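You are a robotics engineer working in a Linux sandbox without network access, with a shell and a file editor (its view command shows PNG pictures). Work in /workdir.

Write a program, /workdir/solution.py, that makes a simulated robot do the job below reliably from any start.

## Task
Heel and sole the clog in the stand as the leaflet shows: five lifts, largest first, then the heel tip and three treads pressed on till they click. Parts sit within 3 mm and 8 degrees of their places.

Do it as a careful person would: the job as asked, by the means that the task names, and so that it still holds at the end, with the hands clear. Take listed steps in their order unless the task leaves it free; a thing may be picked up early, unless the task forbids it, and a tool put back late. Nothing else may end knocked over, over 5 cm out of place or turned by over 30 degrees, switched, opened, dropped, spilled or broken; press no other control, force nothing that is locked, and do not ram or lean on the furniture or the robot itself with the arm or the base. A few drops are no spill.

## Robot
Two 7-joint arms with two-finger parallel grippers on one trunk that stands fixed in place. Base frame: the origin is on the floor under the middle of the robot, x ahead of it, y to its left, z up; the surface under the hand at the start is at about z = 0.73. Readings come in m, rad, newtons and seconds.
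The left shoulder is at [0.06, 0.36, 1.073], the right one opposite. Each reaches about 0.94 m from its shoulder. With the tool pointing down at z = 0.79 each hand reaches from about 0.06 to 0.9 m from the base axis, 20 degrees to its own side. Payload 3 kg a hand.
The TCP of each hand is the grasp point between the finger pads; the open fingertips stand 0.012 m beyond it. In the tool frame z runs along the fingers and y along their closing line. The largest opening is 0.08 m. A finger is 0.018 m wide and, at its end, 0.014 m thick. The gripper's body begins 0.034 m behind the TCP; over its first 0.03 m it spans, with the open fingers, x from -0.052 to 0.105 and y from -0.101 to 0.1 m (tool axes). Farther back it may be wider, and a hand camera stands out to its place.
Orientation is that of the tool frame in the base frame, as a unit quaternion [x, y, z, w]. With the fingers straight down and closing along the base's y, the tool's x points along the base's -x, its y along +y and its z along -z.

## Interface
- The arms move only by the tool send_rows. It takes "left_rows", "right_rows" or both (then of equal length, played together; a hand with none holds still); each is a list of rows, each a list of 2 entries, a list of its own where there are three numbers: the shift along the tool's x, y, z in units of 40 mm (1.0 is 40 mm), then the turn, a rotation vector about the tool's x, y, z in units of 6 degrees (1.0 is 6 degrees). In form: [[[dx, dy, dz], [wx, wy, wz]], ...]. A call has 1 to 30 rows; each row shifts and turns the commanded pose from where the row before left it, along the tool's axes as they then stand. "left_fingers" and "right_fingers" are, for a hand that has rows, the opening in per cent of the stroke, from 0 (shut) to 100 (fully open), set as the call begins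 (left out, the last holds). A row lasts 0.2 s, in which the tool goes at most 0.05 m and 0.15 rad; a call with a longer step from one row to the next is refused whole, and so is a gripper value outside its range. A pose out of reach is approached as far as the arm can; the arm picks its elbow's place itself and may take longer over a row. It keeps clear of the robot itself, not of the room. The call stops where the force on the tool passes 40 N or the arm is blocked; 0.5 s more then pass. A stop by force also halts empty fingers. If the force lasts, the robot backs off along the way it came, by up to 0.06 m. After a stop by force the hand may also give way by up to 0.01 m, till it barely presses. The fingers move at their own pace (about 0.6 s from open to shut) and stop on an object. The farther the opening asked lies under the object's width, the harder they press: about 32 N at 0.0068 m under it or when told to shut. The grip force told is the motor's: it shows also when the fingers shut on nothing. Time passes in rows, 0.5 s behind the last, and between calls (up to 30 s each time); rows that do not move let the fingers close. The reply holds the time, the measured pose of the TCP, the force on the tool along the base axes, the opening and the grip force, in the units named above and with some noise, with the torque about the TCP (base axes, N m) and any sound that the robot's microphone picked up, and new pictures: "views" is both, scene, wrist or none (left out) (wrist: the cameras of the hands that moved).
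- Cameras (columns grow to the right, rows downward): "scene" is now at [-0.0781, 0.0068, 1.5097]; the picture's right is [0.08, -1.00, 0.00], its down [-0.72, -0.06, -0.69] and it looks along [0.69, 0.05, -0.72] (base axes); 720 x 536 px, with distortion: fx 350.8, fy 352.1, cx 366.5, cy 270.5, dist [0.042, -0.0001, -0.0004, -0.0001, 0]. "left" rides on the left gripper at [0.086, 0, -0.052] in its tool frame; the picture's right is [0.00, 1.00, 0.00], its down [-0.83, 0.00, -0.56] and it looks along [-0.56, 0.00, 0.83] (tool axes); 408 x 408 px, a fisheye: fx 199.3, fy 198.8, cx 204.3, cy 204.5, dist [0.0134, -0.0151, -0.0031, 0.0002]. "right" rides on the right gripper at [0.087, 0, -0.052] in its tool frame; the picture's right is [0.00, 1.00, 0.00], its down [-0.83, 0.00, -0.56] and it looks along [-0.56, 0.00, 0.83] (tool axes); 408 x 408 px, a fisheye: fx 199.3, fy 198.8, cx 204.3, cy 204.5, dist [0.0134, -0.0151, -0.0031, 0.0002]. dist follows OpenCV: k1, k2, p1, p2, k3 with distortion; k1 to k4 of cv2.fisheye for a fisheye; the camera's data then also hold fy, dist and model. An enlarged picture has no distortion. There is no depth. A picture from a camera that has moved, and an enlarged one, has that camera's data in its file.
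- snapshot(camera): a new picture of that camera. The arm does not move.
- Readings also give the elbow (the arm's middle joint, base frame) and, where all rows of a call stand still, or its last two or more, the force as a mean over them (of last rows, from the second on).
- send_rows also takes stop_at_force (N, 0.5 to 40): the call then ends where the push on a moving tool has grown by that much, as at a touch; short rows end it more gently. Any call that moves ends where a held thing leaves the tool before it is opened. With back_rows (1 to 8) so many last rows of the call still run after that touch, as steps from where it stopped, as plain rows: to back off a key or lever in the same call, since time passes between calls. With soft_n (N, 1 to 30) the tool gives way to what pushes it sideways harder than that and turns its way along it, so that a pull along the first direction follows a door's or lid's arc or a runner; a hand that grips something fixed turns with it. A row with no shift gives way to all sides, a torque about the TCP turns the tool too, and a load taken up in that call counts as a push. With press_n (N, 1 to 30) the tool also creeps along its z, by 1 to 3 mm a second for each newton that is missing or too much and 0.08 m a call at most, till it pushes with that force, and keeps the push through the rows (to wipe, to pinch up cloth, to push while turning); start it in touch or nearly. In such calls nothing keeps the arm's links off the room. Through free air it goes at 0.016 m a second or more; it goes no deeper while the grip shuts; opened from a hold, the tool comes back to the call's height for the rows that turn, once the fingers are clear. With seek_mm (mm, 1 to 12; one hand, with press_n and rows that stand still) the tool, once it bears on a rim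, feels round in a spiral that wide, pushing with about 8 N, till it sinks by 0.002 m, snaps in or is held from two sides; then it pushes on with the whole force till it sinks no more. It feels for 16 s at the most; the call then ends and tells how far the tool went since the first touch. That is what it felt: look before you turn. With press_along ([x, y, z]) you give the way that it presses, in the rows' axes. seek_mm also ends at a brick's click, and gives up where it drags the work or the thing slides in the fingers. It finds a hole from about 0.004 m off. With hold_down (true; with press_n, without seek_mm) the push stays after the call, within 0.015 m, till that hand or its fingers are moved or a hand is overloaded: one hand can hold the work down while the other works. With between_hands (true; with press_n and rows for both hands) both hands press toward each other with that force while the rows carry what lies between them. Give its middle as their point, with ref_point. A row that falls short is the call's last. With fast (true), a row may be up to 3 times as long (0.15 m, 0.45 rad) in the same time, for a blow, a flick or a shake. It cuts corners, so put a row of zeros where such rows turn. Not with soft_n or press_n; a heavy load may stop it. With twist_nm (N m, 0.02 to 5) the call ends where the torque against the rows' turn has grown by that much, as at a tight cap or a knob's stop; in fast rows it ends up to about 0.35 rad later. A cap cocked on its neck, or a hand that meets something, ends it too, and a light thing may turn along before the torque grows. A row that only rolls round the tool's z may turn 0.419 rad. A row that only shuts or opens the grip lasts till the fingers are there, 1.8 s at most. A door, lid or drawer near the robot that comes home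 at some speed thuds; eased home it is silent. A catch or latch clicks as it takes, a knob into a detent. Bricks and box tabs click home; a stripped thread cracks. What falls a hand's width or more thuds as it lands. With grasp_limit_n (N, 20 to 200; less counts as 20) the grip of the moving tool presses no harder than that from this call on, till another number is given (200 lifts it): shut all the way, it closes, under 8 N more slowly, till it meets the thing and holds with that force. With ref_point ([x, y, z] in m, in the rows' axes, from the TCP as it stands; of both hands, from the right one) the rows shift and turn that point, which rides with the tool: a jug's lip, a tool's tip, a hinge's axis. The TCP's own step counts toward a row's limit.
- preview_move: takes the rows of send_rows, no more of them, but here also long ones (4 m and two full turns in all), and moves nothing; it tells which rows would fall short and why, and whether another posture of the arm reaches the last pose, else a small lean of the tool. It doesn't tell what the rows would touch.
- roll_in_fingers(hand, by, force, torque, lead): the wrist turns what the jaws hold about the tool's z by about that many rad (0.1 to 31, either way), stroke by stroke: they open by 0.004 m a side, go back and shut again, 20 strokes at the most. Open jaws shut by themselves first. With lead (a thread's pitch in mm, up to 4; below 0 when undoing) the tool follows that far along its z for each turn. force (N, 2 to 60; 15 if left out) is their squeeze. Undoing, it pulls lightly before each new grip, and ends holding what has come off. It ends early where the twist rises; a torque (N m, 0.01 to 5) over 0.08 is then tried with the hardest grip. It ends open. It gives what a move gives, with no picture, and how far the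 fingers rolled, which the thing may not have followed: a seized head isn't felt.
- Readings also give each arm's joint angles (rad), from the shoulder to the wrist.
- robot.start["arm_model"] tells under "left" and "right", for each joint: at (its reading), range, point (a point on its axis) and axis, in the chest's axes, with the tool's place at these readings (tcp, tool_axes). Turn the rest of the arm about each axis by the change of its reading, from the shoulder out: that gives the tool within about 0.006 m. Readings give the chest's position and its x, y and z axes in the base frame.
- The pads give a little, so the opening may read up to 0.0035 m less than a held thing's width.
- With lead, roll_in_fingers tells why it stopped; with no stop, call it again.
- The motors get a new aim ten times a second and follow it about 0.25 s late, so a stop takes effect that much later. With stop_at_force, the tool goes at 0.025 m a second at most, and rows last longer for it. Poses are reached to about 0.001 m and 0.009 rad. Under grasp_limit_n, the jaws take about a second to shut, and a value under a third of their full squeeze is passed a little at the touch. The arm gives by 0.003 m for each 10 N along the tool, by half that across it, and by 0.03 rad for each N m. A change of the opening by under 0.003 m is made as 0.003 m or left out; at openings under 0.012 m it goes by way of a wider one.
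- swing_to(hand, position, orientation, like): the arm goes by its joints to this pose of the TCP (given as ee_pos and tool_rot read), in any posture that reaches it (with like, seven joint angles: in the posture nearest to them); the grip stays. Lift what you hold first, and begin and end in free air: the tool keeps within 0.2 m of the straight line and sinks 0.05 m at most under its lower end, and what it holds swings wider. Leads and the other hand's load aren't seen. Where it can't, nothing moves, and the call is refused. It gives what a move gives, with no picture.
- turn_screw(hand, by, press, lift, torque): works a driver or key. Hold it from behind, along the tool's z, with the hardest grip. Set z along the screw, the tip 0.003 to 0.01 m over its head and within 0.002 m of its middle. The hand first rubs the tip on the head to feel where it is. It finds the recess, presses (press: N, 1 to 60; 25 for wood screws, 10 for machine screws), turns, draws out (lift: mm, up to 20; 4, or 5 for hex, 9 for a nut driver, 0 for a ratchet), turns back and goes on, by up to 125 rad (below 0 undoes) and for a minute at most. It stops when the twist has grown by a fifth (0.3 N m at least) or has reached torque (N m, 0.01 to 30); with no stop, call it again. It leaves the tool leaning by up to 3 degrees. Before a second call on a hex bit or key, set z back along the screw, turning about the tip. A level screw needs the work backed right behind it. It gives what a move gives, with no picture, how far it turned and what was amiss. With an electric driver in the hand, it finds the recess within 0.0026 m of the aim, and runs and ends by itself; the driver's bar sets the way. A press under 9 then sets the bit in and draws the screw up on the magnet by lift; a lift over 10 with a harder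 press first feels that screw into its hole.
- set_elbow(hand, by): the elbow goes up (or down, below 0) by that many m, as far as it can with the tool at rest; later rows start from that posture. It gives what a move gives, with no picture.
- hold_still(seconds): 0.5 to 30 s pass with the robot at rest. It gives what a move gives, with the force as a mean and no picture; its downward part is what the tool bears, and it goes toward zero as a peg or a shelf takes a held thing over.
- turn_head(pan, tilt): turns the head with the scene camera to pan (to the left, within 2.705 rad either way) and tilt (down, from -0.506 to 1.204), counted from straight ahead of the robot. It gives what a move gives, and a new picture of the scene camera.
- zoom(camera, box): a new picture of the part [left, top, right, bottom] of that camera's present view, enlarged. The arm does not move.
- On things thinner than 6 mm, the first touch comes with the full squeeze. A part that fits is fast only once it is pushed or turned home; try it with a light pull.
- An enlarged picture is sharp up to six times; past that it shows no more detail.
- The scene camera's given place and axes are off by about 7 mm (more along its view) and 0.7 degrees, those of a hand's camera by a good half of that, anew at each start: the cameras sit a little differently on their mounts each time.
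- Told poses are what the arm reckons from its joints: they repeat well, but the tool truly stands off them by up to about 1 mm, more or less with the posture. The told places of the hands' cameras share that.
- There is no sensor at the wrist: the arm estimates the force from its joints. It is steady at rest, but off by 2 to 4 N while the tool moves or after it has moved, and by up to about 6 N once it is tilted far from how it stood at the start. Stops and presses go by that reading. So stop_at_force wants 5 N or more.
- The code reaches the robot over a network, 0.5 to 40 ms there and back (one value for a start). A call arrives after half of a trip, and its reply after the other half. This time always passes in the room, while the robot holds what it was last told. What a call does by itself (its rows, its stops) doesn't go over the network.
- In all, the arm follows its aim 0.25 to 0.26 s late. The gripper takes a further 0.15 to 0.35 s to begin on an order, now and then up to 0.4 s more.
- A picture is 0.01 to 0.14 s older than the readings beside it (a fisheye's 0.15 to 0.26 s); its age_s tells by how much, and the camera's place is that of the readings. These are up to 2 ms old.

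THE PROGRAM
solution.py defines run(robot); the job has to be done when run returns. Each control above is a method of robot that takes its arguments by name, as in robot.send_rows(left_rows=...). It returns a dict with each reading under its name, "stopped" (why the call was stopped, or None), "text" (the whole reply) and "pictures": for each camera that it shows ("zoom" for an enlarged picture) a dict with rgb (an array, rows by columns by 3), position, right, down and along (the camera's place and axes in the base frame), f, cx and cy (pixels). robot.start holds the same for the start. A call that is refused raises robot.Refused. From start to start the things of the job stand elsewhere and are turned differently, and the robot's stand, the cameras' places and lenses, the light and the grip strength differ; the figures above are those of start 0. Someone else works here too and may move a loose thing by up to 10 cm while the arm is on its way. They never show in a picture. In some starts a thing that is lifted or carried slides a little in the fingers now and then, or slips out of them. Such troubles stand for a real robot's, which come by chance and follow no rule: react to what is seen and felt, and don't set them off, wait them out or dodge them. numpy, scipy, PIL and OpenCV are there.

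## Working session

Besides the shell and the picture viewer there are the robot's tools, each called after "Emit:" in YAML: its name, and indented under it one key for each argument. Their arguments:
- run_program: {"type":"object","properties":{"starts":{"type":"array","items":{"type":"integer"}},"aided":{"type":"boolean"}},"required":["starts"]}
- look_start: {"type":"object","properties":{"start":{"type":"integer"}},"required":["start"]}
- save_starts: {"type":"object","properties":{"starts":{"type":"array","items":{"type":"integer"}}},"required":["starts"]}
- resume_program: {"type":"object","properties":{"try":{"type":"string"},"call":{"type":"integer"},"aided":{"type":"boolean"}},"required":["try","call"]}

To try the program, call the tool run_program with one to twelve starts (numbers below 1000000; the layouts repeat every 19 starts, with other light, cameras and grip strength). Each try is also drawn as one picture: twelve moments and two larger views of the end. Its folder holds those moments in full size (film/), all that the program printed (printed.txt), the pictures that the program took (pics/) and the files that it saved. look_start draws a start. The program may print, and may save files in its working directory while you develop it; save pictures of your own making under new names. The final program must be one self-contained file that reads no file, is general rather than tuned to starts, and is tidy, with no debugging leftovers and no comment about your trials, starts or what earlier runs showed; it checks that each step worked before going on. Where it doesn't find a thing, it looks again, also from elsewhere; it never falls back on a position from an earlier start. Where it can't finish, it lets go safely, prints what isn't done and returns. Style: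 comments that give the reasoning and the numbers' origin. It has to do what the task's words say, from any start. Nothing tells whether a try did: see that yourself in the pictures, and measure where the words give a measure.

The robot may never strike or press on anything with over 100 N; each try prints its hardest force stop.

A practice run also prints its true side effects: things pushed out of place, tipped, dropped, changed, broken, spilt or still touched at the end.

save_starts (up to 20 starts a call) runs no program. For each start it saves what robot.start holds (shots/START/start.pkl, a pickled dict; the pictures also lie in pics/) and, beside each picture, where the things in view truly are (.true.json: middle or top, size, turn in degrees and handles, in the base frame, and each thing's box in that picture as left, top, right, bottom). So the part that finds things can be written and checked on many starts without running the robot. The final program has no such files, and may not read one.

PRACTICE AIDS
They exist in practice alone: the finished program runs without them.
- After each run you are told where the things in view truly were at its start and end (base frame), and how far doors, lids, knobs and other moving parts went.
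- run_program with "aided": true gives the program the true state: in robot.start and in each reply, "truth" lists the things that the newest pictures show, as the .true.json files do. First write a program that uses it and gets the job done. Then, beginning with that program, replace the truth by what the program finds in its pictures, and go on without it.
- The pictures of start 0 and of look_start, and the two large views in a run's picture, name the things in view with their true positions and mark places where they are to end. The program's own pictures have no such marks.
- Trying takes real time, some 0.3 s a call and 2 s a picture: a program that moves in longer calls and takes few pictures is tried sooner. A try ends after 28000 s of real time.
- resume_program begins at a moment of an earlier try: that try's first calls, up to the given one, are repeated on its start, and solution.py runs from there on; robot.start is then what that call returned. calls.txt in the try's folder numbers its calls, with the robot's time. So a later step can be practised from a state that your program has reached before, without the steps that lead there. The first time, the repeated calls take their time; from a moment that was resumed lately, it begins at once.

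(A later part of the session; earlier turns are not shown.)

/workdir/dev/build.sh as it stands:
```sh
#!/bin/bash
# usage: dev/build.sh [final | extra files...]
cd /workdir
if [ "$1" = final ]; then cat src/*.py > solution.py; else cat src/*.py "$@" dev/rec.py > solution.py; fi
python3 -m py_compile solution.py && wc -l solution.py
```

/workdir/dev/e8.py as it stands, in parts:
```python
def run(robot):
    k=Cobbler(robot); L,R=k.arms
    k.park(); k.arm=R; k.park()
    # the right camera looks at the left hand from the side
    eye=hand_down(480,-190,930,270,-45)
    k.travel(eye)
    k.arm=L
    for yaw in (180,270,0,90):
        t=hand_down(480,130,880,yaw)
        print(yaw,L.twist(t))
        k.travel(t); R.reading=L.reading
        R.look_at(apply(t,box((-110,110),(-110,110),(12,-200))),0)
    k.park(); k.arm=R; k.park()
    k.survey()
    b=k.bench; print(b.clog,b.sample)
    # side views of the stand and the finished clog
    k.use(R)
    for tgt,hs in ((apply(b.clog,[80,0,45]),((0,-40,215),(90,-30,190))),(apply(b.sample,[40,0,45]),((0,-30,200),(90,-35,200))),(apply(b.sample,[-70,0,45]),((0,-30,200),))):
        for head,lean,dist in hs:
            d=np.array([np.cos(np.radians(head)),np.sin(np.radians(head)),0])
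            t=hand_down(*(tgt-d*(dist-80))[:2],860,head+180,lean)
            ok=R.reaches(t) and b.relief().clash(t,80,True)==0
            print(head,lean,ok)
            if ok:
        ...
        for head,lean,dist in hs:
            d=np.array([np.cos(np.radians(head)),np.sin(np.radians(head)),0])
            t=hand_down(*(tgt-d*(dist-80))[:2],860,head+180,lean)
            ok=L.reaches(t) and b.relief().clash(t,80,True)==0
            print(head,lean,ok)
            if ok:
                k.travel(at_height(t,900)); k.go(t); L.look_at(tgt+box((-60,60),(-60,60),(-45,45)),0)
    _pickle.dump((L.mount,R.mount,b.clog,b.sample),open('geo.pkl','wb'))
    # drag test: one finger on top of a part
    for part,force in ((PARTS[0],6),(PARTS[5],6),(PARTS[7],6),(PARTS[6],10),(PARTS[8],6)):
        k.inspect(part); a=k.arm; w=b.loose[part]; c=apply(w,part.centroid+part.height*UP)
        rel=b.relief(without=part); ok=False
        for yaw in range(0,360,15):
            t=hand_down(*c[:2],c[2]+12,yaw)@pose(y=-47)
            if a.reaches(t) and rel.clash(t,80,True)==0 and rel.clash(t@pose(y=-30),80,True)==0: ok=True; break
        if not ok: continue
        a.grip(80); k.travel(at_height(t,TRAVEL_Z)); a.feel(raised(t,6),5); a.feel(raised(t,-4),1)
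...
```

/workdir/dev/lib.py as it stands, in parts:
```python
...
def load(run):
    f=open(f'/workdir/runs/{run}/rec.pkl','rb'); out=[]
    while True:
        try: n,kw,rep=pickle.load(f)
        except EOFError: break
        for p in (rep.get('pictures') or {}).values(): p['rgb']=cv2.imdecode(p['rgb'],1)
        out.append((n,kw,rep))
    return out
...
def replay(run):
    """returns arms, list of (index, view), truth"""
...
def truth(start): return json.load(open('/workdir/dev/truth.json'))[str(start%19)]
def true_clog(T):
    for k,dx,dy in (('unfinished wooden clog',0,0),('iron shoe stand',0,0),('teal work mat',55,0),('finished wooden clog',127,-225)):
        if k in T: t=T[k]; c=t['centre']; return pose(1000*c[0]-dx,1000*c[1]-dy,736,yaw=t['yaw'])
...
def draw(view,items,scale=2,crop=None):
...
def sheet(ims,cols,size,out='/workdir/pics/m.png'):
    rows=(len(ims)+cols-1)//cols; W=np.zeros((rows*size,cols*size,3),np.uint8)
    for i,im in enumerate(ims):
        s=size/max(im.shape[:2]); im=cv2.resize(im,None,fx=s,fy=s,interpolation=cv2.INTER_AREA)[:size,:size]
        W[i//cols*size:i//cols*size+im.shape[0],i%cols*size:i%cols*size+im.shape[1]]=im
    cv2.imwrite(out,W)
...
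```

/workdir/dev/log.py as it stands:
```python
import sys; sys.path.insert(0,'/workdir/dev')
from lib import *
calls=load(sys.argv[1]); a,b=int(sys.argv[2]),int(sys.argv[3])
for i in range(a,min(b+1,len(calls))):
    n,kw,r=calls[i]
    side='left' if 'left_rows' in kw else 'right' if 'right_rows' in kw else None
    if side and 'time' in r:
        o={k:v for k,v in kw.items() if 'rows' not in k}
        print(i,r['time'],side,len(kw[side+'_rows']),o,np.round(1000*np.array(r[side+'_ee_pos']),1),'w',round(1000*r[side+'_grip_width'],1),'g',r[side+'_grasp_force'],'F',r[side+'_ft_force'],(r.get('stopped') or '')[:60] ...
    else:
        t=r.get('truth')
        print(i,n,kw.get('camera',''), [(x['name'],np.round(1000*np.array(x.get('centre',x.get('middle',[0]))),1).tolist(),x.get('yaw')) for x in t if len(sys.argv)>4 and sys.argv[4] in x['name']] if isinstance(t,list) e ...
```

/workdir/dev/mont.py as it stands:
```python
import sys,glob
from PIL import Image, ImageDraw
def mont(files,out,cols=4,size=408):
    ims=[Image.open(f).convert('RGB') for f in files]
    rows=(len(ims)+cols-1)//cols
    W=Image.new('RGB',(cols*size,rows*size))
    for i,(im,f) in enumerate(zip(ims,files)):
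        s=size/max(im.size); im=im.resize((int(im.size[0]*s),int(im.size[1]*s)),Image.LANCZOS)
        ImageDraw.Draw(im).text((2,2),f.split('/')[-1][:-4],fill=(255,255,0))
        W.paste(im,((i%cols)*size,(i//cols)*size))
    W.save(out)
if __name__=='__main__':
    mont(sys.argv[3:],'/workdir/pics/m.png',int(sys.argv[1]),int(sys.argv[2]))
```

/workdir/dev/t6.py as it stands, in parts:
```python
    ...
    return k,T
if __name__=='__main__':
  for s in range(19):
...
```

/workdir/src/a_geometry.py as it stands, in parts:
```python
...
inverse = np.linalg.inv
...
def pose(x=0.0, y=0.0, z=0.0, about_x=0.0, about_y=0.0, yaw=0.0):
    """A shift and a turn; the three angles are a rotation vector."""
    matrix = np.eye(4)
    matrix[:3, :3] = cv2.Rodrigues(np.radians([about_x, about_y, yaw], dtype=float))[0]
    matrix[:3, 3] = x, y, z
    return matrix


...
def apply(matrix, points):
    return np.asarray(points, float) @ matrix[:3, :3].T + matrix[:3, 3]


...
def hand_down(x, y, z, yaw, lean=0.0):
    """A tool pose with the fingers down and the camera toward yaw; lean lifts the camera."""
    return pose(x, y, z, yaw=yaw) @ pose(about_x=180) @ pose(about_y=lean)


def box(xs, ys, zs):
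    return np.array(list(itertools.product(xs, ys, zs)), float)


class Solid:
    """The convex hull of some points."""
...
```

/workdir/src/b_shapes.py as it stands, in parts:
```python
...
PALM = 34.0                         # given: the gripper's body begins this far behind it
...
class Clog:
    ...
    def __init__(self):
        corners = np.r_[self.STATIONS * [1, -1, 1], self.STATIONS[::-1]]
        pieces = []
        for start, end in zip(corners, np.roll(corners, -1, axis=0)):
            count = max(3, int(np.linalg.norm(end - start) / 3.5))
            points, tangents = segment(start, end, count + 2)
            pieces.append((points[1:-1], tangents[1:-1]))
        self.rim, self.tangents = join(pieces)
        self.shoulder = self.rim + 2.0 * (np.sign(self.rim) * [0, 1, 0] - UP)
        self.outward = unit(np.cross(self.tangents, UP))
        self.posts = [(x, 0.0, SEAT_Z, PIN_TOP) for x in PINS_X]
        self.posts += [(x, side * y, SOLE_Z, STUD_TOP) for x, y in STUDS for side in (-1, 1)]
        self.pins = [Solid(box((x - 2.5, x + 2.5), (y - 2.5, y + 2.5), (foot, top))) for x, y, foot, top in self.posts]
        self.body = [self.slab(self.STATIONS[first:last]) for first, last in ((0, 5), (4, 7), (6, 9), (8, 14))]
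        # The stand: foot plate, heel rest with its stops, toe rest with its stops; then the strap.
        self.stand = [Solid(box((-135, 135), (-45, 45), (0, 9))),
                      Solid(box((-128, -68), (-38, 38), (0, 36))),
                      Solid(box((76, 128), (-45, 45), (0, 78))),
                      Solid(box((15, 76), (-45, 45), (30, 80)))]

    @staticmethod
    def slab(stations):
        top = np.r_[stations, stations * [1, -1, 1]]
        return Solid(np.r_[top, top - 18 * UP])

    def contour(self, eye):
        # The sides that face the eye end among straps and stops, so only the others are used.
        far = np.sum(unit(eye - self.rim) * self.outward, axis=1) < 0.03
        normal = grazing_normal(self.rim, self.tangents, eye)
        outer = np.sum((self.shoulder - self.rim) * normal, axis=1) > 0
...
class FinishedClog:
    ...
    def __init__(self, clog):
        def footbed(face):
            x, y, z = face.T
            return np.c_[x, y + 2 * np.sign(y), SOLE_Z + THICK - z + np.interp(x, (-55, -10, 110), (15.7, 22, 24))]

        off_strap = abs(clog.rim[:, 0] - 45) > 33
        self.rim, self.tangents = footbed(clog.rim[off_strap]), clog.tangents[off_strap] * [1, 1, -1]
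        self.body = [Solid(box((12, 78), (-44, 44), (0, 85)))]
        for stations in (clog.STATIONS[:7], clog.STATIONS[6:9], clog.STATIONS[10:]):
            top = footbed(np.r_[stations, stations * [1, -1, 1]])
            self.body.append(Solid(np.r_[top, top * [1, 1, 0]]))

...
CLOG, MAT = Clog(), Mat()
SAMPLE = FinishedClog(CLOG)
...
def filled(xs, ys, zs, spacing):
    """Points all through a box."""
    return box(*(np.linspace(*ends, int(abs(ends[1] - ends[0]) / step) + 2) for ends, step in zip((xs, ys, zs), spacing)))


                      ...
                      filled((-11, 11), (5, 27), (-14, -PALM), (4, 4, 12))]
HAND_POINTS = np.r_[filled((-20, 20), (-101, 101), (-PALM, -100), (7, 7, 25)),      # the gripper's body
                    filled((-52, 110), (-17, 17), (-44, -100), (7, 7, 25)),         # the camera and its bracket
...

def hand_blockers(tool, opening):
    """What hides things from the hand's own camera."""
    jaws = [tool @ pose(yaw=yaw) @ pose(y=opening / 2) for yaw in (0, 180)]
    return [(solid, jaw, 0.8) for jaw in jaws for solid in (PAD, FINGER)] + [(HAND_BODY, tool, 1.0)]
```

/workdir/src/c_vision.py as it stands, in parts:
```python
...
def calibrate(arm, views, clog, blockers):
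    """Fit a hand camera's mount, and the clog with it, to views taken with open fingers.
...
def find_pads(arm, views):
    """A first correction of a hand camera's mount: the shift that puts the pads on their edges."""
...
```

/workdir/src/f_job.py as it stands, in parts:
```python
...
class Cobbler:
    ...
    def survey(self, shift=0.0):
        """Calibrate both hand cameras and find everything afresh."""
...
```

Emit:
run_program:
  starts: [9]
  aided: true

```text
start 9: the program crashed; ended at 204 s after 74 calls; force stops 0; side effects: none; picture: runs/014_start9/film.png
truly, at the start (base frame, m): largest heel lift middle [0.66, 0.223, 0.741], turned -82.0 degrees; large heel lift middle [0.578, 0.35, 0.741], turned 49.0 degrees; medium heel lift middle [0.487, 0.23, 0.739], turned 130.0 degrees; small heel lift middle [0.724, 0.147, 0.741], turned 1.0 degrees; smallest heel lift middle [0.698, 0.345, 0.741], turned 127.0 degrees; black heel tip middle [0.666, 0.056, 0.741], turned -59.0 degrees; ball tread middle [0.569, -0.158, 0.741], turned -145.0 degrees; front tread middle [0.496, -0.34, 0.739], turned 115.0 degrees; toe plate middle [0.437, -0.259, 0.735], turned 51.0 degrees; unfinished wooden clog middle [0.575, 0.03, 0.792], turned -90.0 degrees; finished wooden clog middle [0.702, -0.195, 0.778], turned -90.0 degrees; iron shoe stand middle [0.575, 0.03, 0.774], turned -90.0 degrees; teal work mat middle [0.63, 0.03, 0.733], turned -90.0 degrees
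truly, at the end (base frame, m): largest heel lift middle [0.66, 0.223, 0.741], turned -82.0 degrees; large heel lift middle [0.578, 0.35, 0.741], turned 49.0 degrees; medium heel lift middle [0.487, 0.23, 0.739], turned 130.0 degrees; small heel lift middle [0.724, 0.147, 0.741], turned 1.0 degrees; smallest heel lift middle [0.698, 0.345, 0.741], turned 127.0 degrees; black heel tip middle [0.666, 0.056, 0.741], turned -59.0 degrees; ball tread middle [0.569, -0.158, 0.741], turned -145.0 degrees; front tread middle [0.496, -0.34, 0.739], turned 115.0 degrees; toe plate middle [0.437, -0.259, 0.735], turned 51.0 degrees; unfinished wooden clog middle [0.575, 0.03, 0.792], turned -90.0 degrees; iron shoe stand middle [0.575, 0.03, 0.774], turned -90.0 degrees; teal work mat middle [0.63, 0.03, 0.733], turned -90.0 degrees; clog leaflet middle [0.876, 0.018, 0.863], turned -91.0 degrees; finished wooden clog middle [0.702, -0.195, 0.778], turned -90.0 degrees
180 73.70020652686514
270 163.70020652686514
0 -106.29979347313486
90 -16.299793473134855
[[-2.95313088e-03  9.99995288e-01 -8.39012879e-04  5.75687702e+02]
 [-9.99995071e-01 -2.95402262e-03 -1.06360969e-03  2.95549038e+01]
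 [-1.06608314e-03  8.35867765e-04  9.99999082e-01  7.37052395e+02]
 [ 0.00000000e+00  0.00000000e+00  0.00000000e+00  1.00000000e+00]] [[-9.50213069e-04  9.99997175e-01 -2.17863292e-03  7.01921726e+02]
 [-9.99999438e-01 -9.49185690e-04  4.72556037e-04 -1.95667201e+02]
 [ 4.70486775e-04  2.17908073e-03  9.99997515e-01  7.36413352e+02]
 [ 0.00000000e+00  0.00000000e+00  0.00000000e+00  1.00000000e+00]]
0 -40 True
90 -30 True
0 -30 True
90 -35 True
0 -30 True
0 -40 True
270 -30 True
Traceback (most recent call last):
  File "solution.py", line 1530, in run
    _run(REC)
    ~~~~^^^^^
  File "solution.py", line 1490, in run
    k.travel(at_height(t,900)); k.go(t); L.look_at(tgt+box((-60,60),(-60,60),(-45,45)),0)
    ~~~~~~~~^^^^^^^^^^^^^^^^^^
  File "solution.py", line 1161, in travel
    self.go(*route)
    ~~~~~~~^^^^^^^^
  File "solution.py", line 1146, in go
    if not self.arm.move(*poses):
           ~~~~~~~~~~~~~^^^^^^^^
  File "solution.py", line 754, in move
    raise Trouble(f"the {self.side} arm falls short of its goal")
<run_path>.Trouble: the left arm falls short of its goal
```

```bash
cd /workdir && python3 dev/log.py 014_start9 68 75 && python3 - <<'E'
import sys; sys.path.insert(0,'/workdir/dev')
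from lib import *
calls=load('014_start9')
for i in (71,72,73,74): print(i,calls[i][2].get('text','')[:900],'\n')
E
ls runs/014_start9/pics/*zoom.png; python3 dev/mont.py 2 700 $(ls runs/014_start9/pics/*zoom.png | head -4)
```

```text
68 196.0 left 16 {} [440.9 109.6 900.6] w 80.1 g 0.0 F [0.0, 0.2, -1.0]  
69 197.8 left 6 {} [440.6 110.1 860.6] w 80.1 g 0.1 F [-0.9, 1.5, -0.7]  
70 zoom left []
71 199.4 left 5 {} [441.1 109.9 890.6] w 80.1 g 0.1 F [0.0, 1.4, -2.0]  
72 202.2 left 21 {} [526.9 180.1 896.4] w 80.1 g 0.2 F [0.9, -1.1, 0.8]  
73 202.9 left 9 {} [526.7 179.7 896.7] w 80.1 g 0.1 F [0.6, 0.2, 0.3]  
74 203.7 left 9 {} [527.8 180.6 896.5] w 80.1 g 0.1 F [0.1, -1.1, 0.1]  
71 time: 199.4
left_ee_pos: [0.4411, 0.1099, 0.8906]
left_tool_rot: [0.0, 0.94, 0.001, 0.341]
left_ft_force: [0.0, 1.4, -2.0]
left_mean force: [0.08, 1.42, -1.59]
left_ft_torque: [-0.21, -0.13, -0.32]
left_grip_width: 0.0801
left_grasp_force: 0.1
left_joint angles: [-1.068, -0.515, 1.943, 2.812, 0.374, -0.29, 0.641]
left_elbow: [0.04, 0.1641, 1.3331]
right_ee_pos: [0.3796, -0.48, 1.0001]
right_tool_rot: [-0.001, 1.0, -0.002, 0.002]
right_ft_force: [1.5, 2.7, -0.3]
right_mean force: [1.47, 2.72, -0.26]
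right_ft_torque: [-0.28, 0.23, -0.06]
right_grip_width: 0.0801
right_grasp_force: 0.1
right_joint angles: [-1.335, -0.937, 0.974, 2.751, 0.805, 1.182, -0.991]
right_elbow: [0.073, -0.1231, 1.2971]
left joints allow a turn about the tool's z of: [5.76, -2.269]
chest position: [-0.0001, 0.0, 1.0731]
chest axes: [[1.0, 0.0, 0.0], [0.0, 1.0, 0.0], [0.0, 0.0, 1.0]]
head pan, tilt: [-0.002, 0.799] 

72 time: 202.2
left_ee_pos: [0.5269, 0.1801, 0.8964]
left_tool_rot: [0.457, 0.841, -0.135, 0.255]
left_ft_force: [0.9, -1.1, 0.8]
left_ft_torque: [0.03, 0.05, -0.1]
left_grip_width: 0.0801
left_grasp_force: 0.2
left_joint angles: [-2.84, -0.365, 2.85, 2.309, -1.719, -0.571, 0.913]
left_elbow: [0.245, 0.327, 1.34]
left hand out of reach, approached as far as the arm can: row 11 (row 11: joint 1, 3, 6 at its end (1 is at the shoulder); short by 0.006 m and 0.052 rad)
right_ee_pos: [0.3798, -0.4797, 1.0001]
right_tool_rot: [-0.002, 1.0, -0.001, 0.002]
right_ft_force: [0.8, 2.3, 0.7]
right_ft_torque: [-0.22, 0.1, -0.05]
right_grip_width: 0.0801
right_grasp_force: 0.1
right_joint angles: [-1.335, -0.937, 0.974, 2.751, 0.805, 1.182, -0.991]
right_elbow: [0.073, -0.1229, 1.2981]
left joints allow a turn about the tool's z of: [4.538, -1.047]
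chest position: [0.0, 0.0001, 1.0731]
chest axes: [[1.0, 

73 time: 202.9
left_ee_pos: [0.5267, 0.1797, 0.8967]
left_tool_rot: [0.464, 0.838, -0.133, 0.252]
left_ft_force: [0.6, 0.2, 0.3]
left_ft_torque: [-0.06, 0.08, -0.13]
left_grip_width: 0.0801
left_grasp_force: 0.1
left_joint angles: [-2.831, -0.368, 2.843, 2.295, -1.747, -0.572, 0.93]
left_elbow: [0.2459, 0.326, 1.339]
left hand out of reach, approached as far as the arm can: row 1 (row 1: joint 1, 3, 6 at its end (1 is at the shoulder); short by 0.012 m and 0.105 rad)
right_ee_pos: [0.3796, -0.4799, 1.0001]
right_tool_rot: [-0.001, 1.0, -0.002, 0.002]
right_ft_force: [0.9, 2.1, 0.7]
right_ft_torque: [-0.18, 0.11, -0.03]
right_grip_width: 0.0801
right_grasp_force: 0.0
right_joint angles: [-1.335, -0.937, 0.974, 2.751, 0.805, 1.182, -0.991]
right_elbow: [0.073, -0.1229, 1.2981]
left joints allow a turn about the tool's z of: [4.538, -1.047]
chest position: [-0.0001, 0.0, 1.0731]
chest axes: [[ 

74 time: 203.7
left_ee_pos: [0.5278, 0.1806, 0.8965]
left_tool_rot: [0.469, 0.835, -0.132, 0.255]
left_ft_force: [0.1, -1.1, 0.1]
left_ft_torque: [-0.04, 0.02, -0.09]
left_grip_width: 0.0801
left_grasp_force: 0.1
left_joint angles: [-2.836, -0.37, 2.845, 2.297, -1.735, -0.574, 0.902]
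left_elbow: [0.2461, 0.327, 1.3388]
left hand out of reach, approached as far as the arm can: row 1 (row 1: joint 1, 3, 6 at its end (1 is at the shoulder); short by 0.012 m and 0.105 rad)
right_ee_pos: [0.3797, -0.4798, 1.0002]
right_tool_rot: [-0.001, 1.0, -0.002, 0.002]
right_ft_force: [0.9, 2.2, 0.8]
right_ft_torque: [-0.21, 0.07, -0.02]
right_grip_width: 0.0801
right_grasp_force: 0.0
right_joint angles: [-1.335, -0.937, 0.974, 2.751, 0.805, 1.182, -0.991]
right_elbow: [0.073, -0.1229, 1.2981]
left joints allow a turn about the tool's z of: [4.538, -1.047]
chest position: [-0.0001, 0.0001, 1.0731]
chest axe 

runs/014_start9/pics/007_zoom.png
runs/014_start9/pics/011_zoom.png
runs/014_start9/pics/016_zoom.png
runs/014_start9/pics/020_zoom.png
runs/014_start9/pics/064_zoom.png
runs/014_start9/pics/069_zoom.png
runs/014_start9/pics/074_zoom.png
runs/014_start9/pics/078_zoom.png
runs/014_start9/pics/083_zoom.png
runs/014_start9/pics/090_zoom.png
```

View /workdir/pics/m.png

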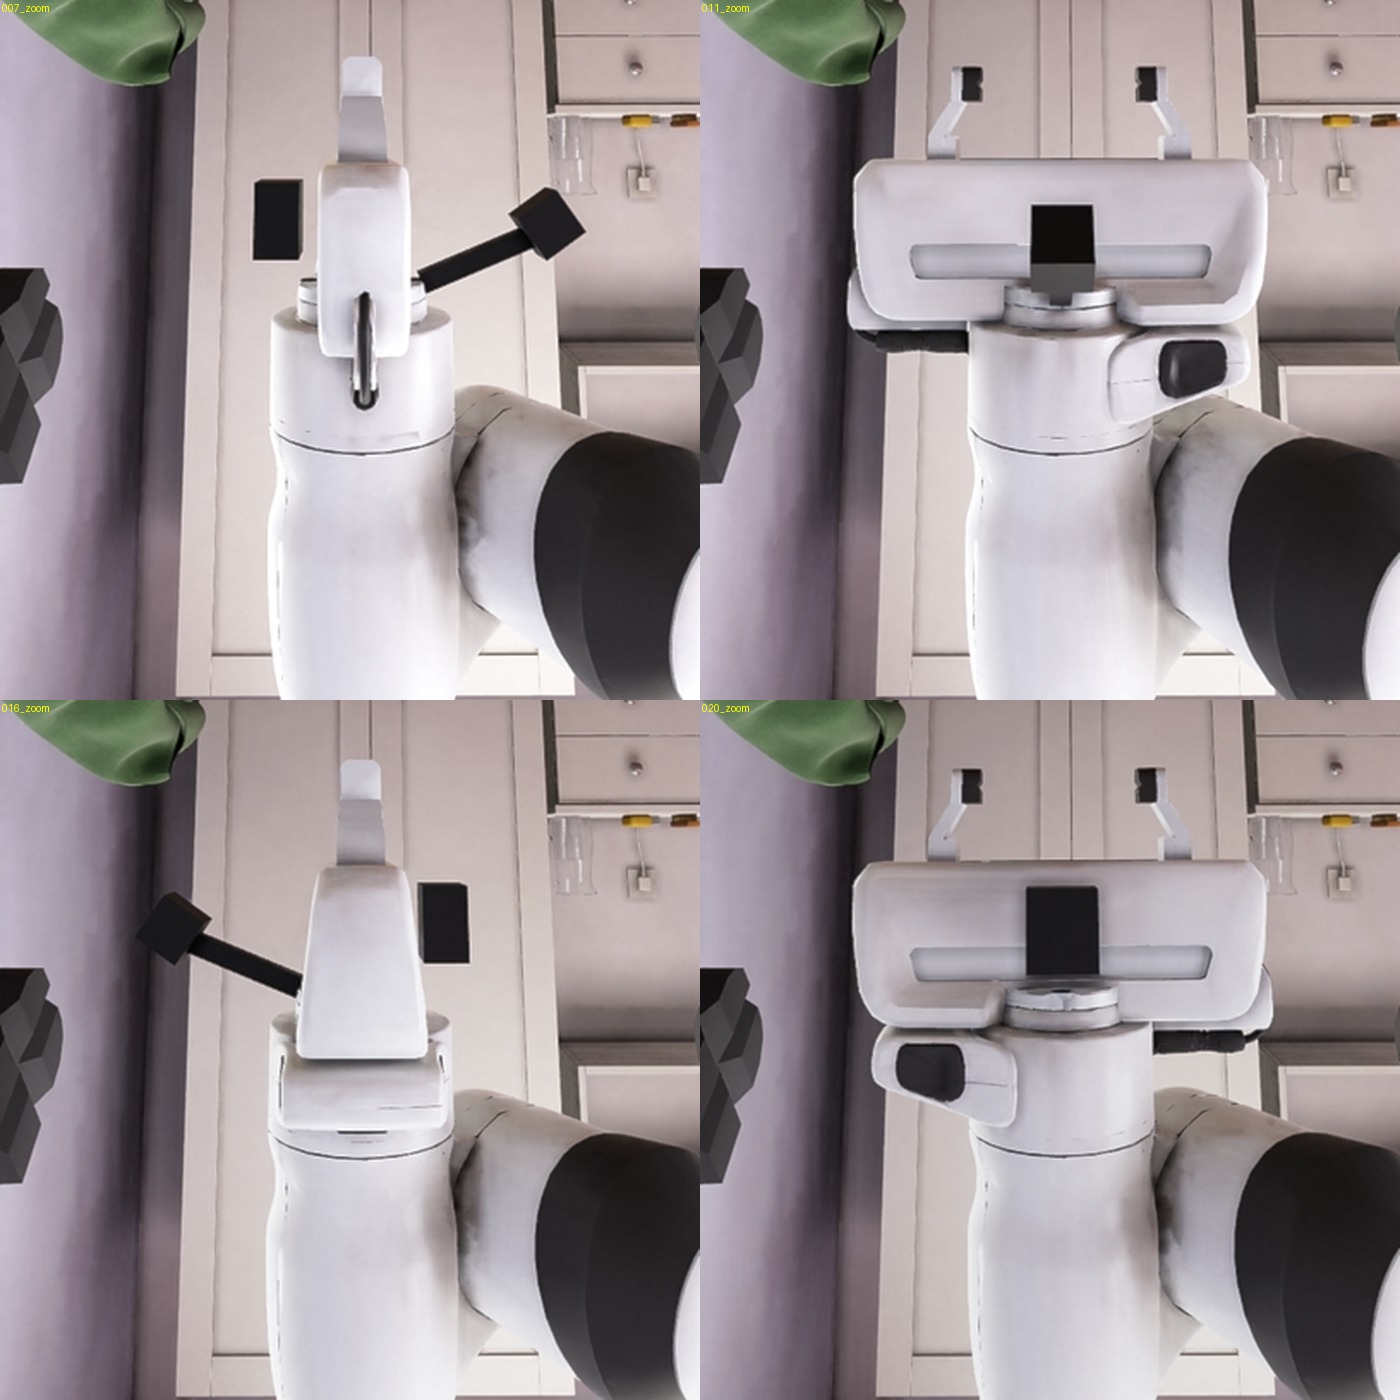

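```bash
cd /workdir && cat >> dev/lib.py <<'E'
def wire(solid,where,n=25):
    h=ConvexHull(solid.corners); out=[]
    for i,(s,nb) in enumerate(zip(h.simplices,h.neighbors)):
        for k in range(3):
            if nb[k]>i and h.equations[i,:3]@h.equations[nb[k],:3]<0.98:
                a,b=[h.points[s[j]] for j in range(3) if j!=k]; out.append(np.linspace(a,b,int(np.linalg.norm(a-b)/1.5)+2))
    return apply(where,np.concatenate(out))
E
cat > dev/t8.py <<'E'
import sys; sys.path.insert(0,'/workdir/dev')
from lib import *
arms,views,calls=replay('014_start9'); T=truth(9); c=true_clog(T)
for side in ('left','right','left'):
    a=arms[side]; vs=[v for v in views[3:] if v.cam==side and v.kind!='zoom']
    if np.allclose(a.mount,a.told_mount): find_pads(a,vs)
    c,ag=calibrate(a,vs,c,())
Z=[v for v in views if v.kind=='zoom']; smp=pose(127,-225)@true_clog(T)
if __name__=='__main__':
    ims=[draw(v,[(wire(s,c),(255,0,255)) for s in CLOG.stand]+[(wire(s,smp),(255,255,0)) for s in SAMPLE.body],1) for v in Z[4:]]
    sheet(ims,3,620)
E
python3 dev/t8.py
```

```text
(no output)
```

View /workdir/pics/m.png

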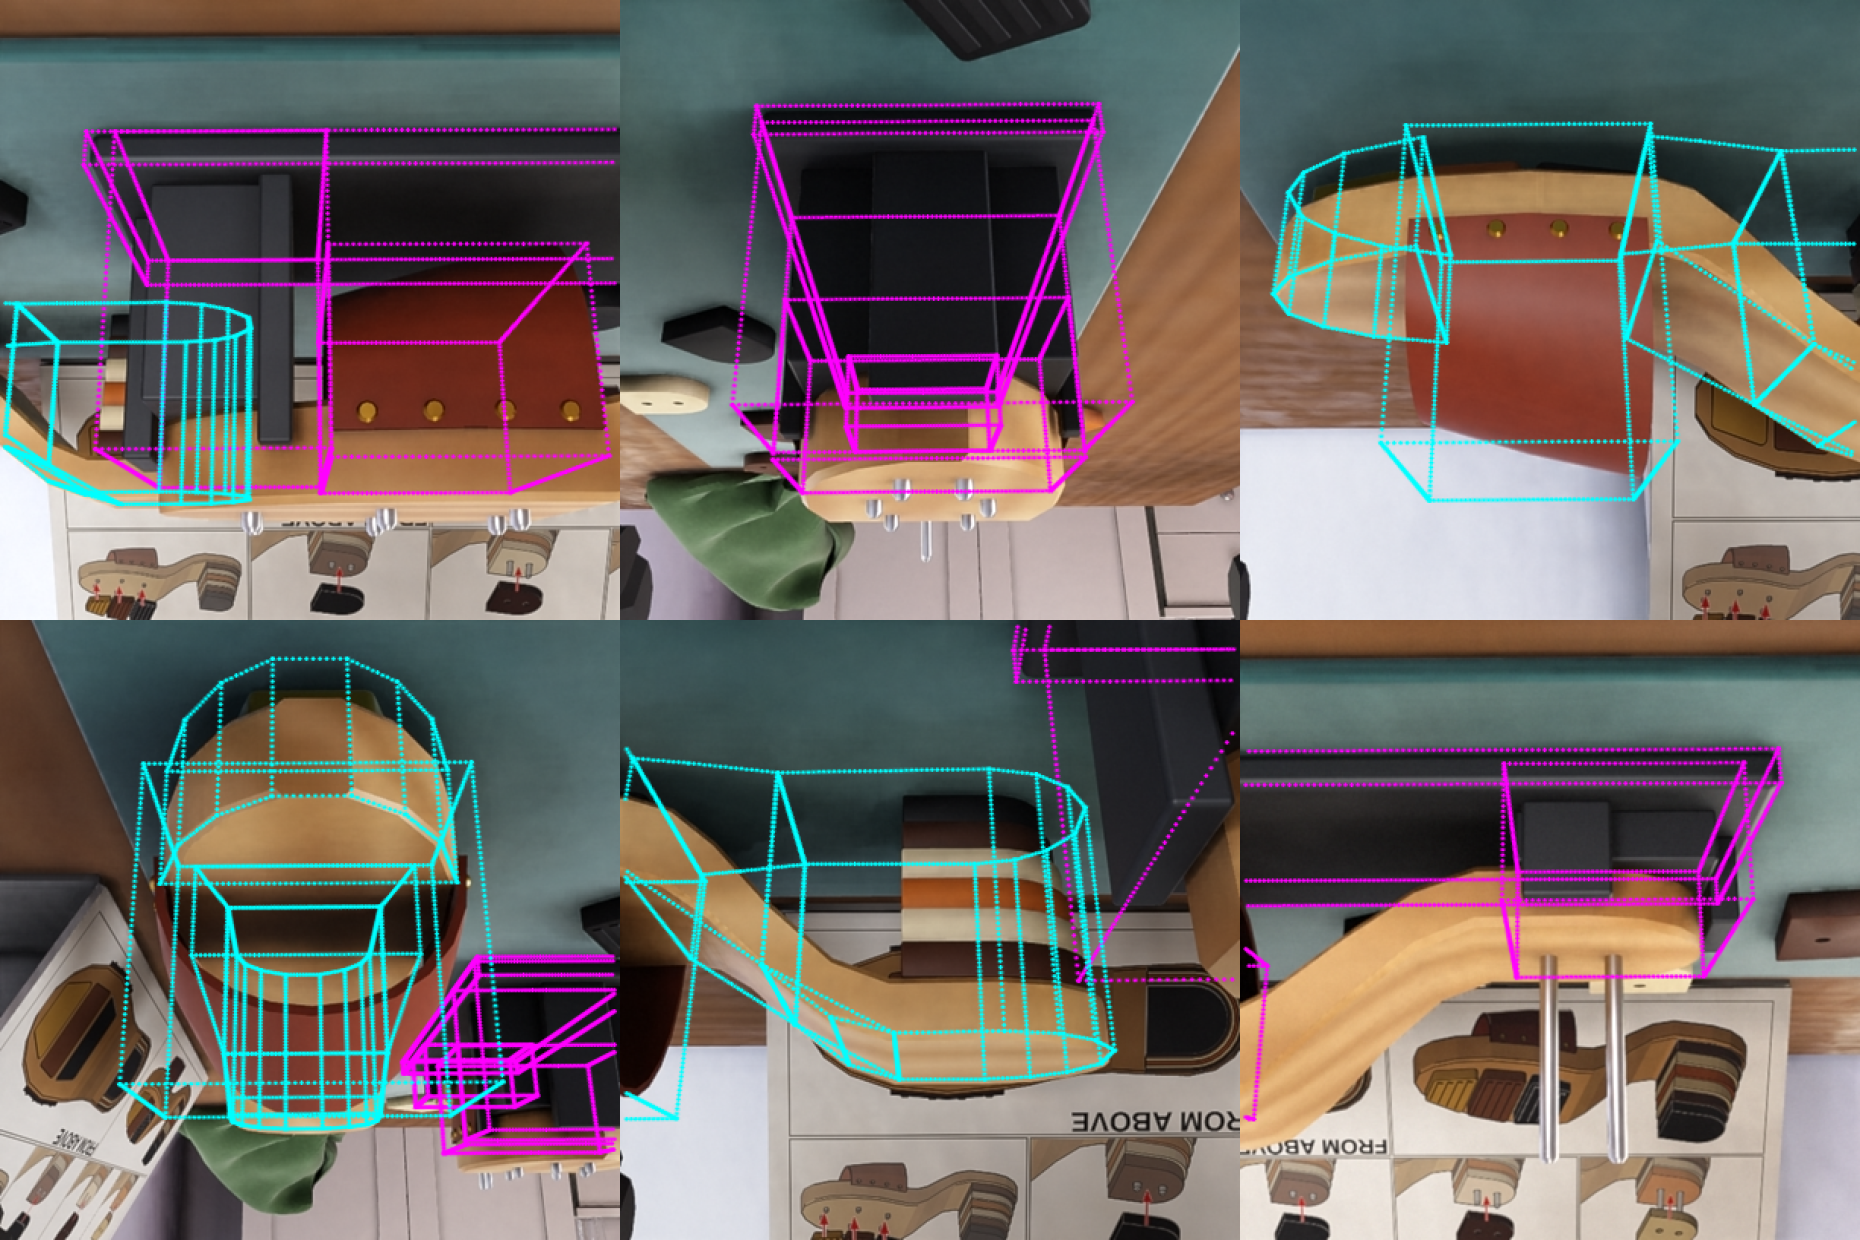

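```bash
cd /workdir && cat > dev/t9.py <<'E'
from t8 import *
def onplane(v,frame,uv,axis,val,size=620):
    s=v.size[0]/size; d=np.array([((uv[0]+.5)*s-.5-v.lens['cx'])/v.lens['f'],((uv[1]+.5)*s-.5-v.lens['cy'])/v.lens['f'],1])
    cam=inverse(frame)@v.camera; d=cam[:3,:3]@d; e=cam[:3,3]
    return e+d*(val-e[axis])/d[axis]
A,B,C,D,E,F=Z[4:]
print('eyes',[apply(inverse(c),v.eye) for v in (A,B,F)],[apply(inverse(smp),v.eye) for v in (C,D,E)])
print('A foot of side stop',onplane(A,c,(262,175),2,9),onplane(A,c,(291,175),2,9),'block',onplane(A,c,(152,185),2,9),onplane(A,c,(260,185),2,9),'end stop',onplane(A,c,(135,217),2,9))
y=onplane(A,c,(262,175),2,9)[1]
print('A top of side stop',onplane(A,c,(259,441),1,y),onplane(A,c,(290,441),1,y))
print('B end stop',onplane(B,c,(873-620,152),2,9),onplane(B,c,(985-620,152),2,9),'block',onplane(B,c,(802-620,170),2,9),onplane(B,c,(1057-620,168),2,9))
x=onplane(B,c,(873-620,152),2,9)[0]
print('B end stop top',onplane(B,c,(872-620,452),0,x),onplane(B,c,(985-620,452),0,x))
print('strap',[onplane(C,smp,(u-1240,v),1,0) for u,v in ((1418,422),(1520,452),(1645,476))])
print('strap side',[onplane(C,smp,(u-1240,v),1,-40) for u,v in ((1409,218),(1647,217))])
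print('strap rear arch',[onplane(D,smp,(u,v-620),0,14) for u,v in ((155,870),(158,930),(180,1010),(215,1075),(260,1115),(305,1128),(400,1085),(440,1010),(466,900))])
print('F',onplane(F,c,(1524-1240,802-620),2,9),onplane(F,c,(1609-1240,802-620),2,9),onplane(F,c,(1713-1240,812-620),2,9))
y=onplane(F,c,(1524-1240,802-620),2,9)[1]; print(onplane(F,c,(1523-1240,897-620),1,y))
# the hand
for v,yaw in zip(Z[:4],(180,270,0,90)):
    t=hand_down(480,130,880,yaw); print(yaw,apply(inverse(t),v.eye))
    if yaw==180:
        print('cube',[onplane(v,t,p,1,-13*np.sign(-apply(inverse(t),v.eye)[1]),700) for p in ((547,188),(585,230),(548,260),(509,213))])
        print('box',[onplane(v,t,p,1,0,700) for p in ((254,180),(302,180),(254,258))],'rod',[onplane(v,t,p,1,0,700) for p in ((520,231),(418,270))])
        print('body',[onplane(v,t,p,1,95*np.sign(apply(inverse(t),v.eye)[1]),700) for p in ((318,172),(408,172),(322,350),(409,350))])
    if yaw==0:
        print('body',[onplane(v,t,(p[0],p[1]-700),1,95*np.sign(apply(inverse(t),v.eye)[1]),700) for p in ((319,878),(408,878),(297,1050),(426,1050),(279,1110),(448,1110))])
    if yaw==270:
        print('cube',[onplane(v,t,(p[0]-700,p[1]),0,90,700) for p in ((1031,206),(1095,206))],'body',[onplane(v,t,(p[0]-700,p[1]),0,0,700) for p in ((853,180),(868,159),(1250,159),(1268,180),(1250,360),(848,320))])
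        print('finger',[onplane(v,t,(p[0]-700,p[1]),0,5,700) for p in ((951,67),(982,67),(982,100),(951,100),(928,140),(928,158),(958,158),(958,140),(948,135),(965,102))])
E
python3 dev/t9.py
```

```text
eyes [array([  83.58, -232.13,  104.2 ]), array([289.04,   3.78, 121.72]), array([ -81.67, -238.94,  105.3 ])] [array([  43.7 , -219.42,  121.98]), array([258.72,   3.34, 113.03]), array([ -66.42, -218.92,  121.84])]
A foot of side stop [ 91.88 -38.74   9.  ] [ 84.64 -38.67   9.  ] block [120.26 -33.3    9.  ] [ 92.62 -33.03   9.  ] end stop [128.35 -12.96   9.  ]
A top of side stop [ 92.12 -38.74  75.6 ] [ 85.04 -38.74  75.64]
B end stop [126.49  14.6    9.  ] [126.12 -15.47   9.  ] block [118.03  34.83   9.  ] [118.14 -36.21   9.  ]
B end stop top [126.49  13.37  88.54] [126.49 -11.54  88.72]
strap [array([76.46,  0.  , 70.12]), array([47.74,  0.  , 78.61]), array([13.61,  0.  , 85.26])]
strap side [array([ 75.96, -40.  ,  26.4 ]), array([ 14.12, -40.  ,  26.54])]
strap rear arch [array([14.  , 51.54,  2.43]), array([14.  , 49.25, 24.38]), array([14.  , 40.61, 51.77]), array([14.  , 28.71, 72.6 ]), array([14.  , 14.53, 84.86]), array([14.  ,  0.77, 88.81]), array([ 14.  , -28.86,  76.02]), array([ 14.  , -42.98,  52.26]), array([ 14.  , -54.49,  14.18])]
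F [-73.08 -34.62   9.  ] [-94.41 -34.41   9.  ] [-121.57  -28.17    9.  ]
[-73.   -34.62  34.19]
180 [  -3.09 -414.93  -21.95]
cube [array([ 92.  , -13.  , -49.34]), array([109.4 , -13.  , -69.07]), array([ 90.87, -13.  , -82.84]), array([ 73.03, -13.  , -61.03])]
box [array([-52.36,   0.  , -45.84]), array([-28.17,   0.  , -45.92]), array([-51.64,   0.  , -83.4 ])] rod [array([ 80.63,   0.  , -70.97]), array([ 29.47,   0.  , -89.32])]
body [array([-16.23, -95.  , -37.42]), array([ 18.8 , -95.  , -37.54]), array([ -14.44,  -95.  , -102.32]), array([  18.12,  -95.  , -102.42])]
270 [415.03  -3.07 -21.95]
cube [array([ 90.  , -11.33, -50.68]), array([ 90.  ,  13.79, -50.76])] body [array([   0.  , -103.34,  -45.69]), array([  0.  , -96.19, -35.37]), array([  0.  ,  97.23, -35.99]), array([  0.  , 105.8 , -46.35]), array([   0.  ,   92.59, -131.1 ]), array([   0.  , -102.97, -112.21])]
finger [array([  5.  , -54.45,  10.57]), array([  5.  , -38.62,  10.52]), array([  5.  , -38.41,  -6.17]), array([  5.  , -54.12,  -6.12]), array([  5.  , -65.28, -25.98]), array([  5.  , -65.06, -34.81]), array([  5.  , -50.05, -34.86]), array([  5.  , -50.21, -26.03]), array([  5.  , -55.28, -23.54]), array([  5.  , -47.01,  -7.15])]
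0 [  3.07 415.03 -21.85]
body [array([ 15.88,  95.  , -39.6 ]), array([-18.72,  95.  , -39.71]), array([  23.85,   95.  , -102.22]), array([ -24.45,   95.  , -102.37]), array([  30.31,   95.  , -122.97]), array([ -32.16,   95.  , -123.17])]
90 [-415.03    3.07  -21.85]
```

```bash
cd /workdir && python3 - <<'E'
s=open('dev/e8.py').read()
a=s.index('    # the right camera looks'); b=s.index('    k.survey()')
s=s[:a]+s[b:]
a=s.index('    # side views'); b=s.index('    # drag test')
s=s[:a]+s[b:]
s=s.replace("print(b.clog,b.sample)","")
open('dev/e9.py','w').write(s)

s=open('src/b_shapes.py').read()
a=s.index('        # The stand: foot plate'); b=s.index('    @staticmethod\n    def slab')
s=s[:a]+'''        # The stand: foot plate, heel rest with its stops, toe rest with its stops; then the strap.
        self.stand = [Solid(box(xs, (-half, half), zs)) for xs, half, zs in (
            ((-135, 135), 45, (0, 10)), ((-122, -73), 35, (0, 35)), ((-128, -121), 15, (0, 38)),
            ((84, 120), 36, (0, 68)), ((84, 93), 39, (0, 76)), ((120, 127), 15, (0, 88)), ((14, 76), 42, (30, 74)))]

'''+s[b:]
s=s.replace('''        self.body = [Solid(box((12, 78), (-44, 44), (0, 85)))]
''','''        arch = np.array([(42, 0), (42, 45), (30, 72), (14, 83), (0, 86)])     # the strap, at its rear
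        self.body = [Solid([(x, side * y, z * share) for x, share in ((13, 1), (77, 0.82))
                            for y, z in arch for side in (-1, 1)])]
''')
a=s.index('HAND_POINTS ='); b=s.index('def hand_blockers')
s=s[:a]+'''HAND_POINTS = np.r_[filled((-19, 19), (-101, 101), (-PALM, -50), (7, 7, 25)),       # the gripper's body
                    filled((-26, 26), (-103, 103), (-75, -130), (14, 9, 30)),       # widening to the wrist
                    filled((-53, -28), (-17, 17), (-44, -84), (7, 7, 25)),          # a box on its back
                    filled((72, 108), (-14, 14), (-48, -80), (7, 7, 25)),           # the camera
                    filled((28, 72), (-8, 8), (-68, -90), (7, 9, 25)),              # and its bracket
                    filled((-48, 48), (-48, 48), (-105, -260), (16, 16, 50))]       # the wrist


'''+s[b:]
open('src/b_shapes.py','w').write(s)
E
python3 dev/t6.py | grep -c NONE; python3 dev/t6.py; dev/build.sh dev/e9.py
```

```text
4
0 l180/0 l90/0 l180/0 l180/10 l90/20*(31) l180/0 r50/0*(3) r90/0 r0/0 1.5s
1 r90/0 l210/20*(13) l270/10 r90/20*(39) l180/0 r260/10 r0/0 r90/0 r360/0 1.3s
2 l180/0 l90/0 l180/0 r0/10 r360/0 r320/0 r90/0 r90/0 r0/0 1.5s
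3 l90/0 l300/10 l180/0 NONE(small lift [108. -39.]) l180/0 l270/20*(52) r270/0 r90/0 r360/0 1.3s
4 l90/0 l90/0 l180/0 l0/0*(205) l270/10 r50/0 r90/0 r90/0 r180/0*(372) 1.5s
5 l90/10 l0/0*(230) l180/0 l270/0 l180/20*(29) r360/10 r90/0 r90/0 r160/20*(1) 1.4s
6 l90/0 l180/0 l180/0 l90/30*(35) l180/0 l180/30*(30) r270/0 r90/0 r360/10 1.3s
7 l90/10 l270/10 l270/10 NONE(small lift [103.  98.]) l0/10*(81) r100/40*(2) r90/0 r270/0 r360/0 1.1s
8 l180/0 l180/10 l180/0 l190/30*(10) l270/20*(85) l180/10 r270/0 r0/0 r0/0 1.5s
9 l180/0 l180/0 r0/0 l180/0 l110/0 l90/10 l90/0 l90/0 r0/0 1.5s
10 l180/0 l360/0*(196) l180/0 l180/10 l180/0 l110/0 r90/0 r180/0*(181) r110/0*(4) 1.5s
11 l180/10 l90/0 l210/30*(14) r270/10*(2) l90/0 l180/10 l90/0 r10/0 r0/0 1.3s
12 l270/10 l180/0 l180/0 l90/0 l180/0 r190/10*(2) r90/0 r270/0 r0/0 1.5s
13 l180/0 l180/10 l180/0 NONE(small lift [90. -8.]) l180/10 NONE(heel tip [101. -70.]) r90/0 r90/0 r0/0 1.5s
14 l180/0 l0/10*(74) l180/0 l180/10 l180/0 l180/10 r60/0*(5) r270/0 r270/0*(218) 1.5s
15 l180/0 l90/0 l180/0 r360/0 l0/30*(58) r0/20*(19) r0/10 r90/0 r0/0 1.6s
16 l90/0 l180/0 l90/0 l90/10 l180/20*(46) r20/10 r90/0 r90/0 r360/0 1.5s
17 l270/0 l180/0 l180/10 l170/0 l180/0 l190/10 l170/10 l90/0 r290/0*(98) 1.6s
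18 l180/0 l270/0 l180/0 r270/10 NONE(smallest lift [196. 237.]) r120/0 r90/0 r90/0 r360/0 1.5s
1511 solution.py
```

Emit:
run_program:
  starts: [9]
  aided: true

```text
start 9: the program ran to its end; ended at 228 s after 78 calls; force stops 1, the hardest at 40 N; side effects: none; picture: runs/015_start9/film.png
truly, at the start (base frame, m): largest heel lift middle [0.66, 0.223, 0.741], turned -82.0 degrees; large heel lift middle [0.578, 0.35, 0.741], turned 49.0 degrees; medium heel lift middle [0.487, 0.23, 0.739], turned 130.0 degrees; small heel lift middle [0.724, 0.147, 0.741], turned 1.0 degrees; smallest heel lift middle [0.698, 0.345, 0.741], turned 127.0 degrees; black heel tip middle [0.666, 0.056, 0.741], turned -59.0 degrees; ball tread middle [0.569, -0.158, 0.741], turned -145.0 degrees; front tread middle [0.496, -0.34, 0.739], turned 115.0 degrees; toe plate middle [0.437, -0.259, 0.735], turned 51.0 degrees; unfinished wooden clog middle [0.575, 0.03, 0.792], turned -90.0 degrees; finished wooden clog middle [0.702, -0.195, 0.778], turned -90.0 degrees; iron shoe stand middle [0.575, 0.03, 0.774], turned -90.0 degrees; teal work mat middle [0.63, 0.03, 0.733], turned -90.0 degrees
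truly, at the end (base frame, m): largest heel lift middle [0.654, 0.251, 0.741], turned -82.0 degrees; large heel lift middle [0.578, 0.35, 0.741], turned 49.0 degrees; medium heel lift middle [0.487, 0.23, 0.739], turned 130.0 degrees; small heel lift middle [0.724, 0.147, 0.741], turned 1.0 degrees; smallest heel lift middle [0.698, 0.345, 0.741], turned 127.0 degrees; black heel tip middle [0.663, 0.07, 0.741], turned -59.0 degrees; ball tread middle [0.554, -0.162, 0.741], turned -144.0 degrees; front tread middle [0.495, -0.331, 0.74], turned 114.0 degrees; toe plate middle [0.438, -0.23, 0.735], turned 51.0 degrees; green shorts middle [0.746, 0.562, 0.763], its own corners (two of the hem, then the upper outer ends) [[0.701, 0.573, 0.731], [0.709, 0.444, 0.731], [0.814, 0.444, 0.736], [0.839, 0.593, 0.732]], the middle of its top edge [0.766, 0.487, 0.731], 18% lying open
force on the tool changed by as much as was asked; the commanded pose now li heard=None
touch 0.04890357642250365 [0.2, 0.3, 1.3]
dragged [ -1.1 -27.7   0.3  -0.5   0.2   0.3] [0.0, -3.8, 5.3] w a turn about the tool's z of: [1.745, -5.236]
chest position: [-0.0002, -0.0001, 1.0731]
chest axes: [[1.0, 0.0, 0.0002], [0.0, 1.0, 0.0001], [-0.0002, -0.0001, 1.0]]
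head pan, tilt: [-0.002, 0.799]
heel tip moved [-3. 14. -0.] hand [-7.8 29.   0. ] turn -0.06173636621937817 0.9911803769372316
[49] inspect ball tread {'toe plate': 0.46, 'ball tread': 0.97, 'front tread': 0.68}
   [53] send_rows: stopped=stopped in row 9 (left hand): the force on the tool changed by as much as was asked; the commanded pose now li heard=None
touch 0.8872394000059103 [0.6, -0.8, 0.8]
dragged [ -0.  -28.   -0.6  -0.6   0.   -0.1] [4.1, 1.9, 6.9] nts allow a turn about the tool's z of: [3.665, -2.967]
chest position: [-0.0001, 0.0001, 1.0731]
chest axes: [[1.0, 0.0, 0.0], [0.0, 1.0, -0.0001], [0.0, 0.0001, 1.0]]
head pan, tilt: [-0.002, 0.799]
ball tread moved [-14.1  -4.9   0.6] hand [-29.   -7.8   0. ] turn 1.133037912541397 0.9939785033325381
[59] inspect toe plate {'toe plate': 0.99}
   [64] send_rows: stopped=stopped in row 5 (right hand): the force on the tool changed by as much as was asked; the commanded pose now l heard=None
touch 2.36493434351587 [0.0, 3.2, 0.6]
dragged [  1.3 -29.9  -1.5  -0.6  -0.    0.2] [-0.5, 1.5, 9.6] ow a turn about the tool's z of: [5.585, -1.745]
chest position: [-0.0002, 0.0001, 1.0731]
chest axes: [[1.0, 0.0, 0.0001], [0.0, 1.0, -0.0001], [-0.0001, 0.0001, 1.0]]
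head pan, tilt: [-0.002, 0.799]
toe plate moved [ 0.3 28.2 -0.4] hand [ 0. 30.  0.] turn -0.18827519024293338 0.0
[69] inspect front tread {'toe plate': 0.41, 'ball tread': 0.7, 'front tread': 0.99}
   [73] send_rows: stopped=stopped in row 4 (right hand): the force on the tool changed by as much as was asked; the commanded pose now l heard=None
touch 2.5260158368961356 [-1.1, 4.3, -0.3]
   [74] send_rows: stopped=stopped in row 10 (right hand): the force on the tool passed its limit at 40 N (the readings are from after th heard=None
dragged [  0.1 -14.8  -2.1  -0.5   0.1   0.1] [-0.2, 2.9, 0.7] ]
stops so far: 1, the hardest at 40 N
stopped in row 10 (right hand): the force on the tool passed its limit at 40 N (the readings are from after the stop); the commanded pose is now the measured one
front tread moved [-1.6  8.  -1.1] hand [ 0. 30.  0.] turn -0.45934630448664393 0.49708835306261767
```

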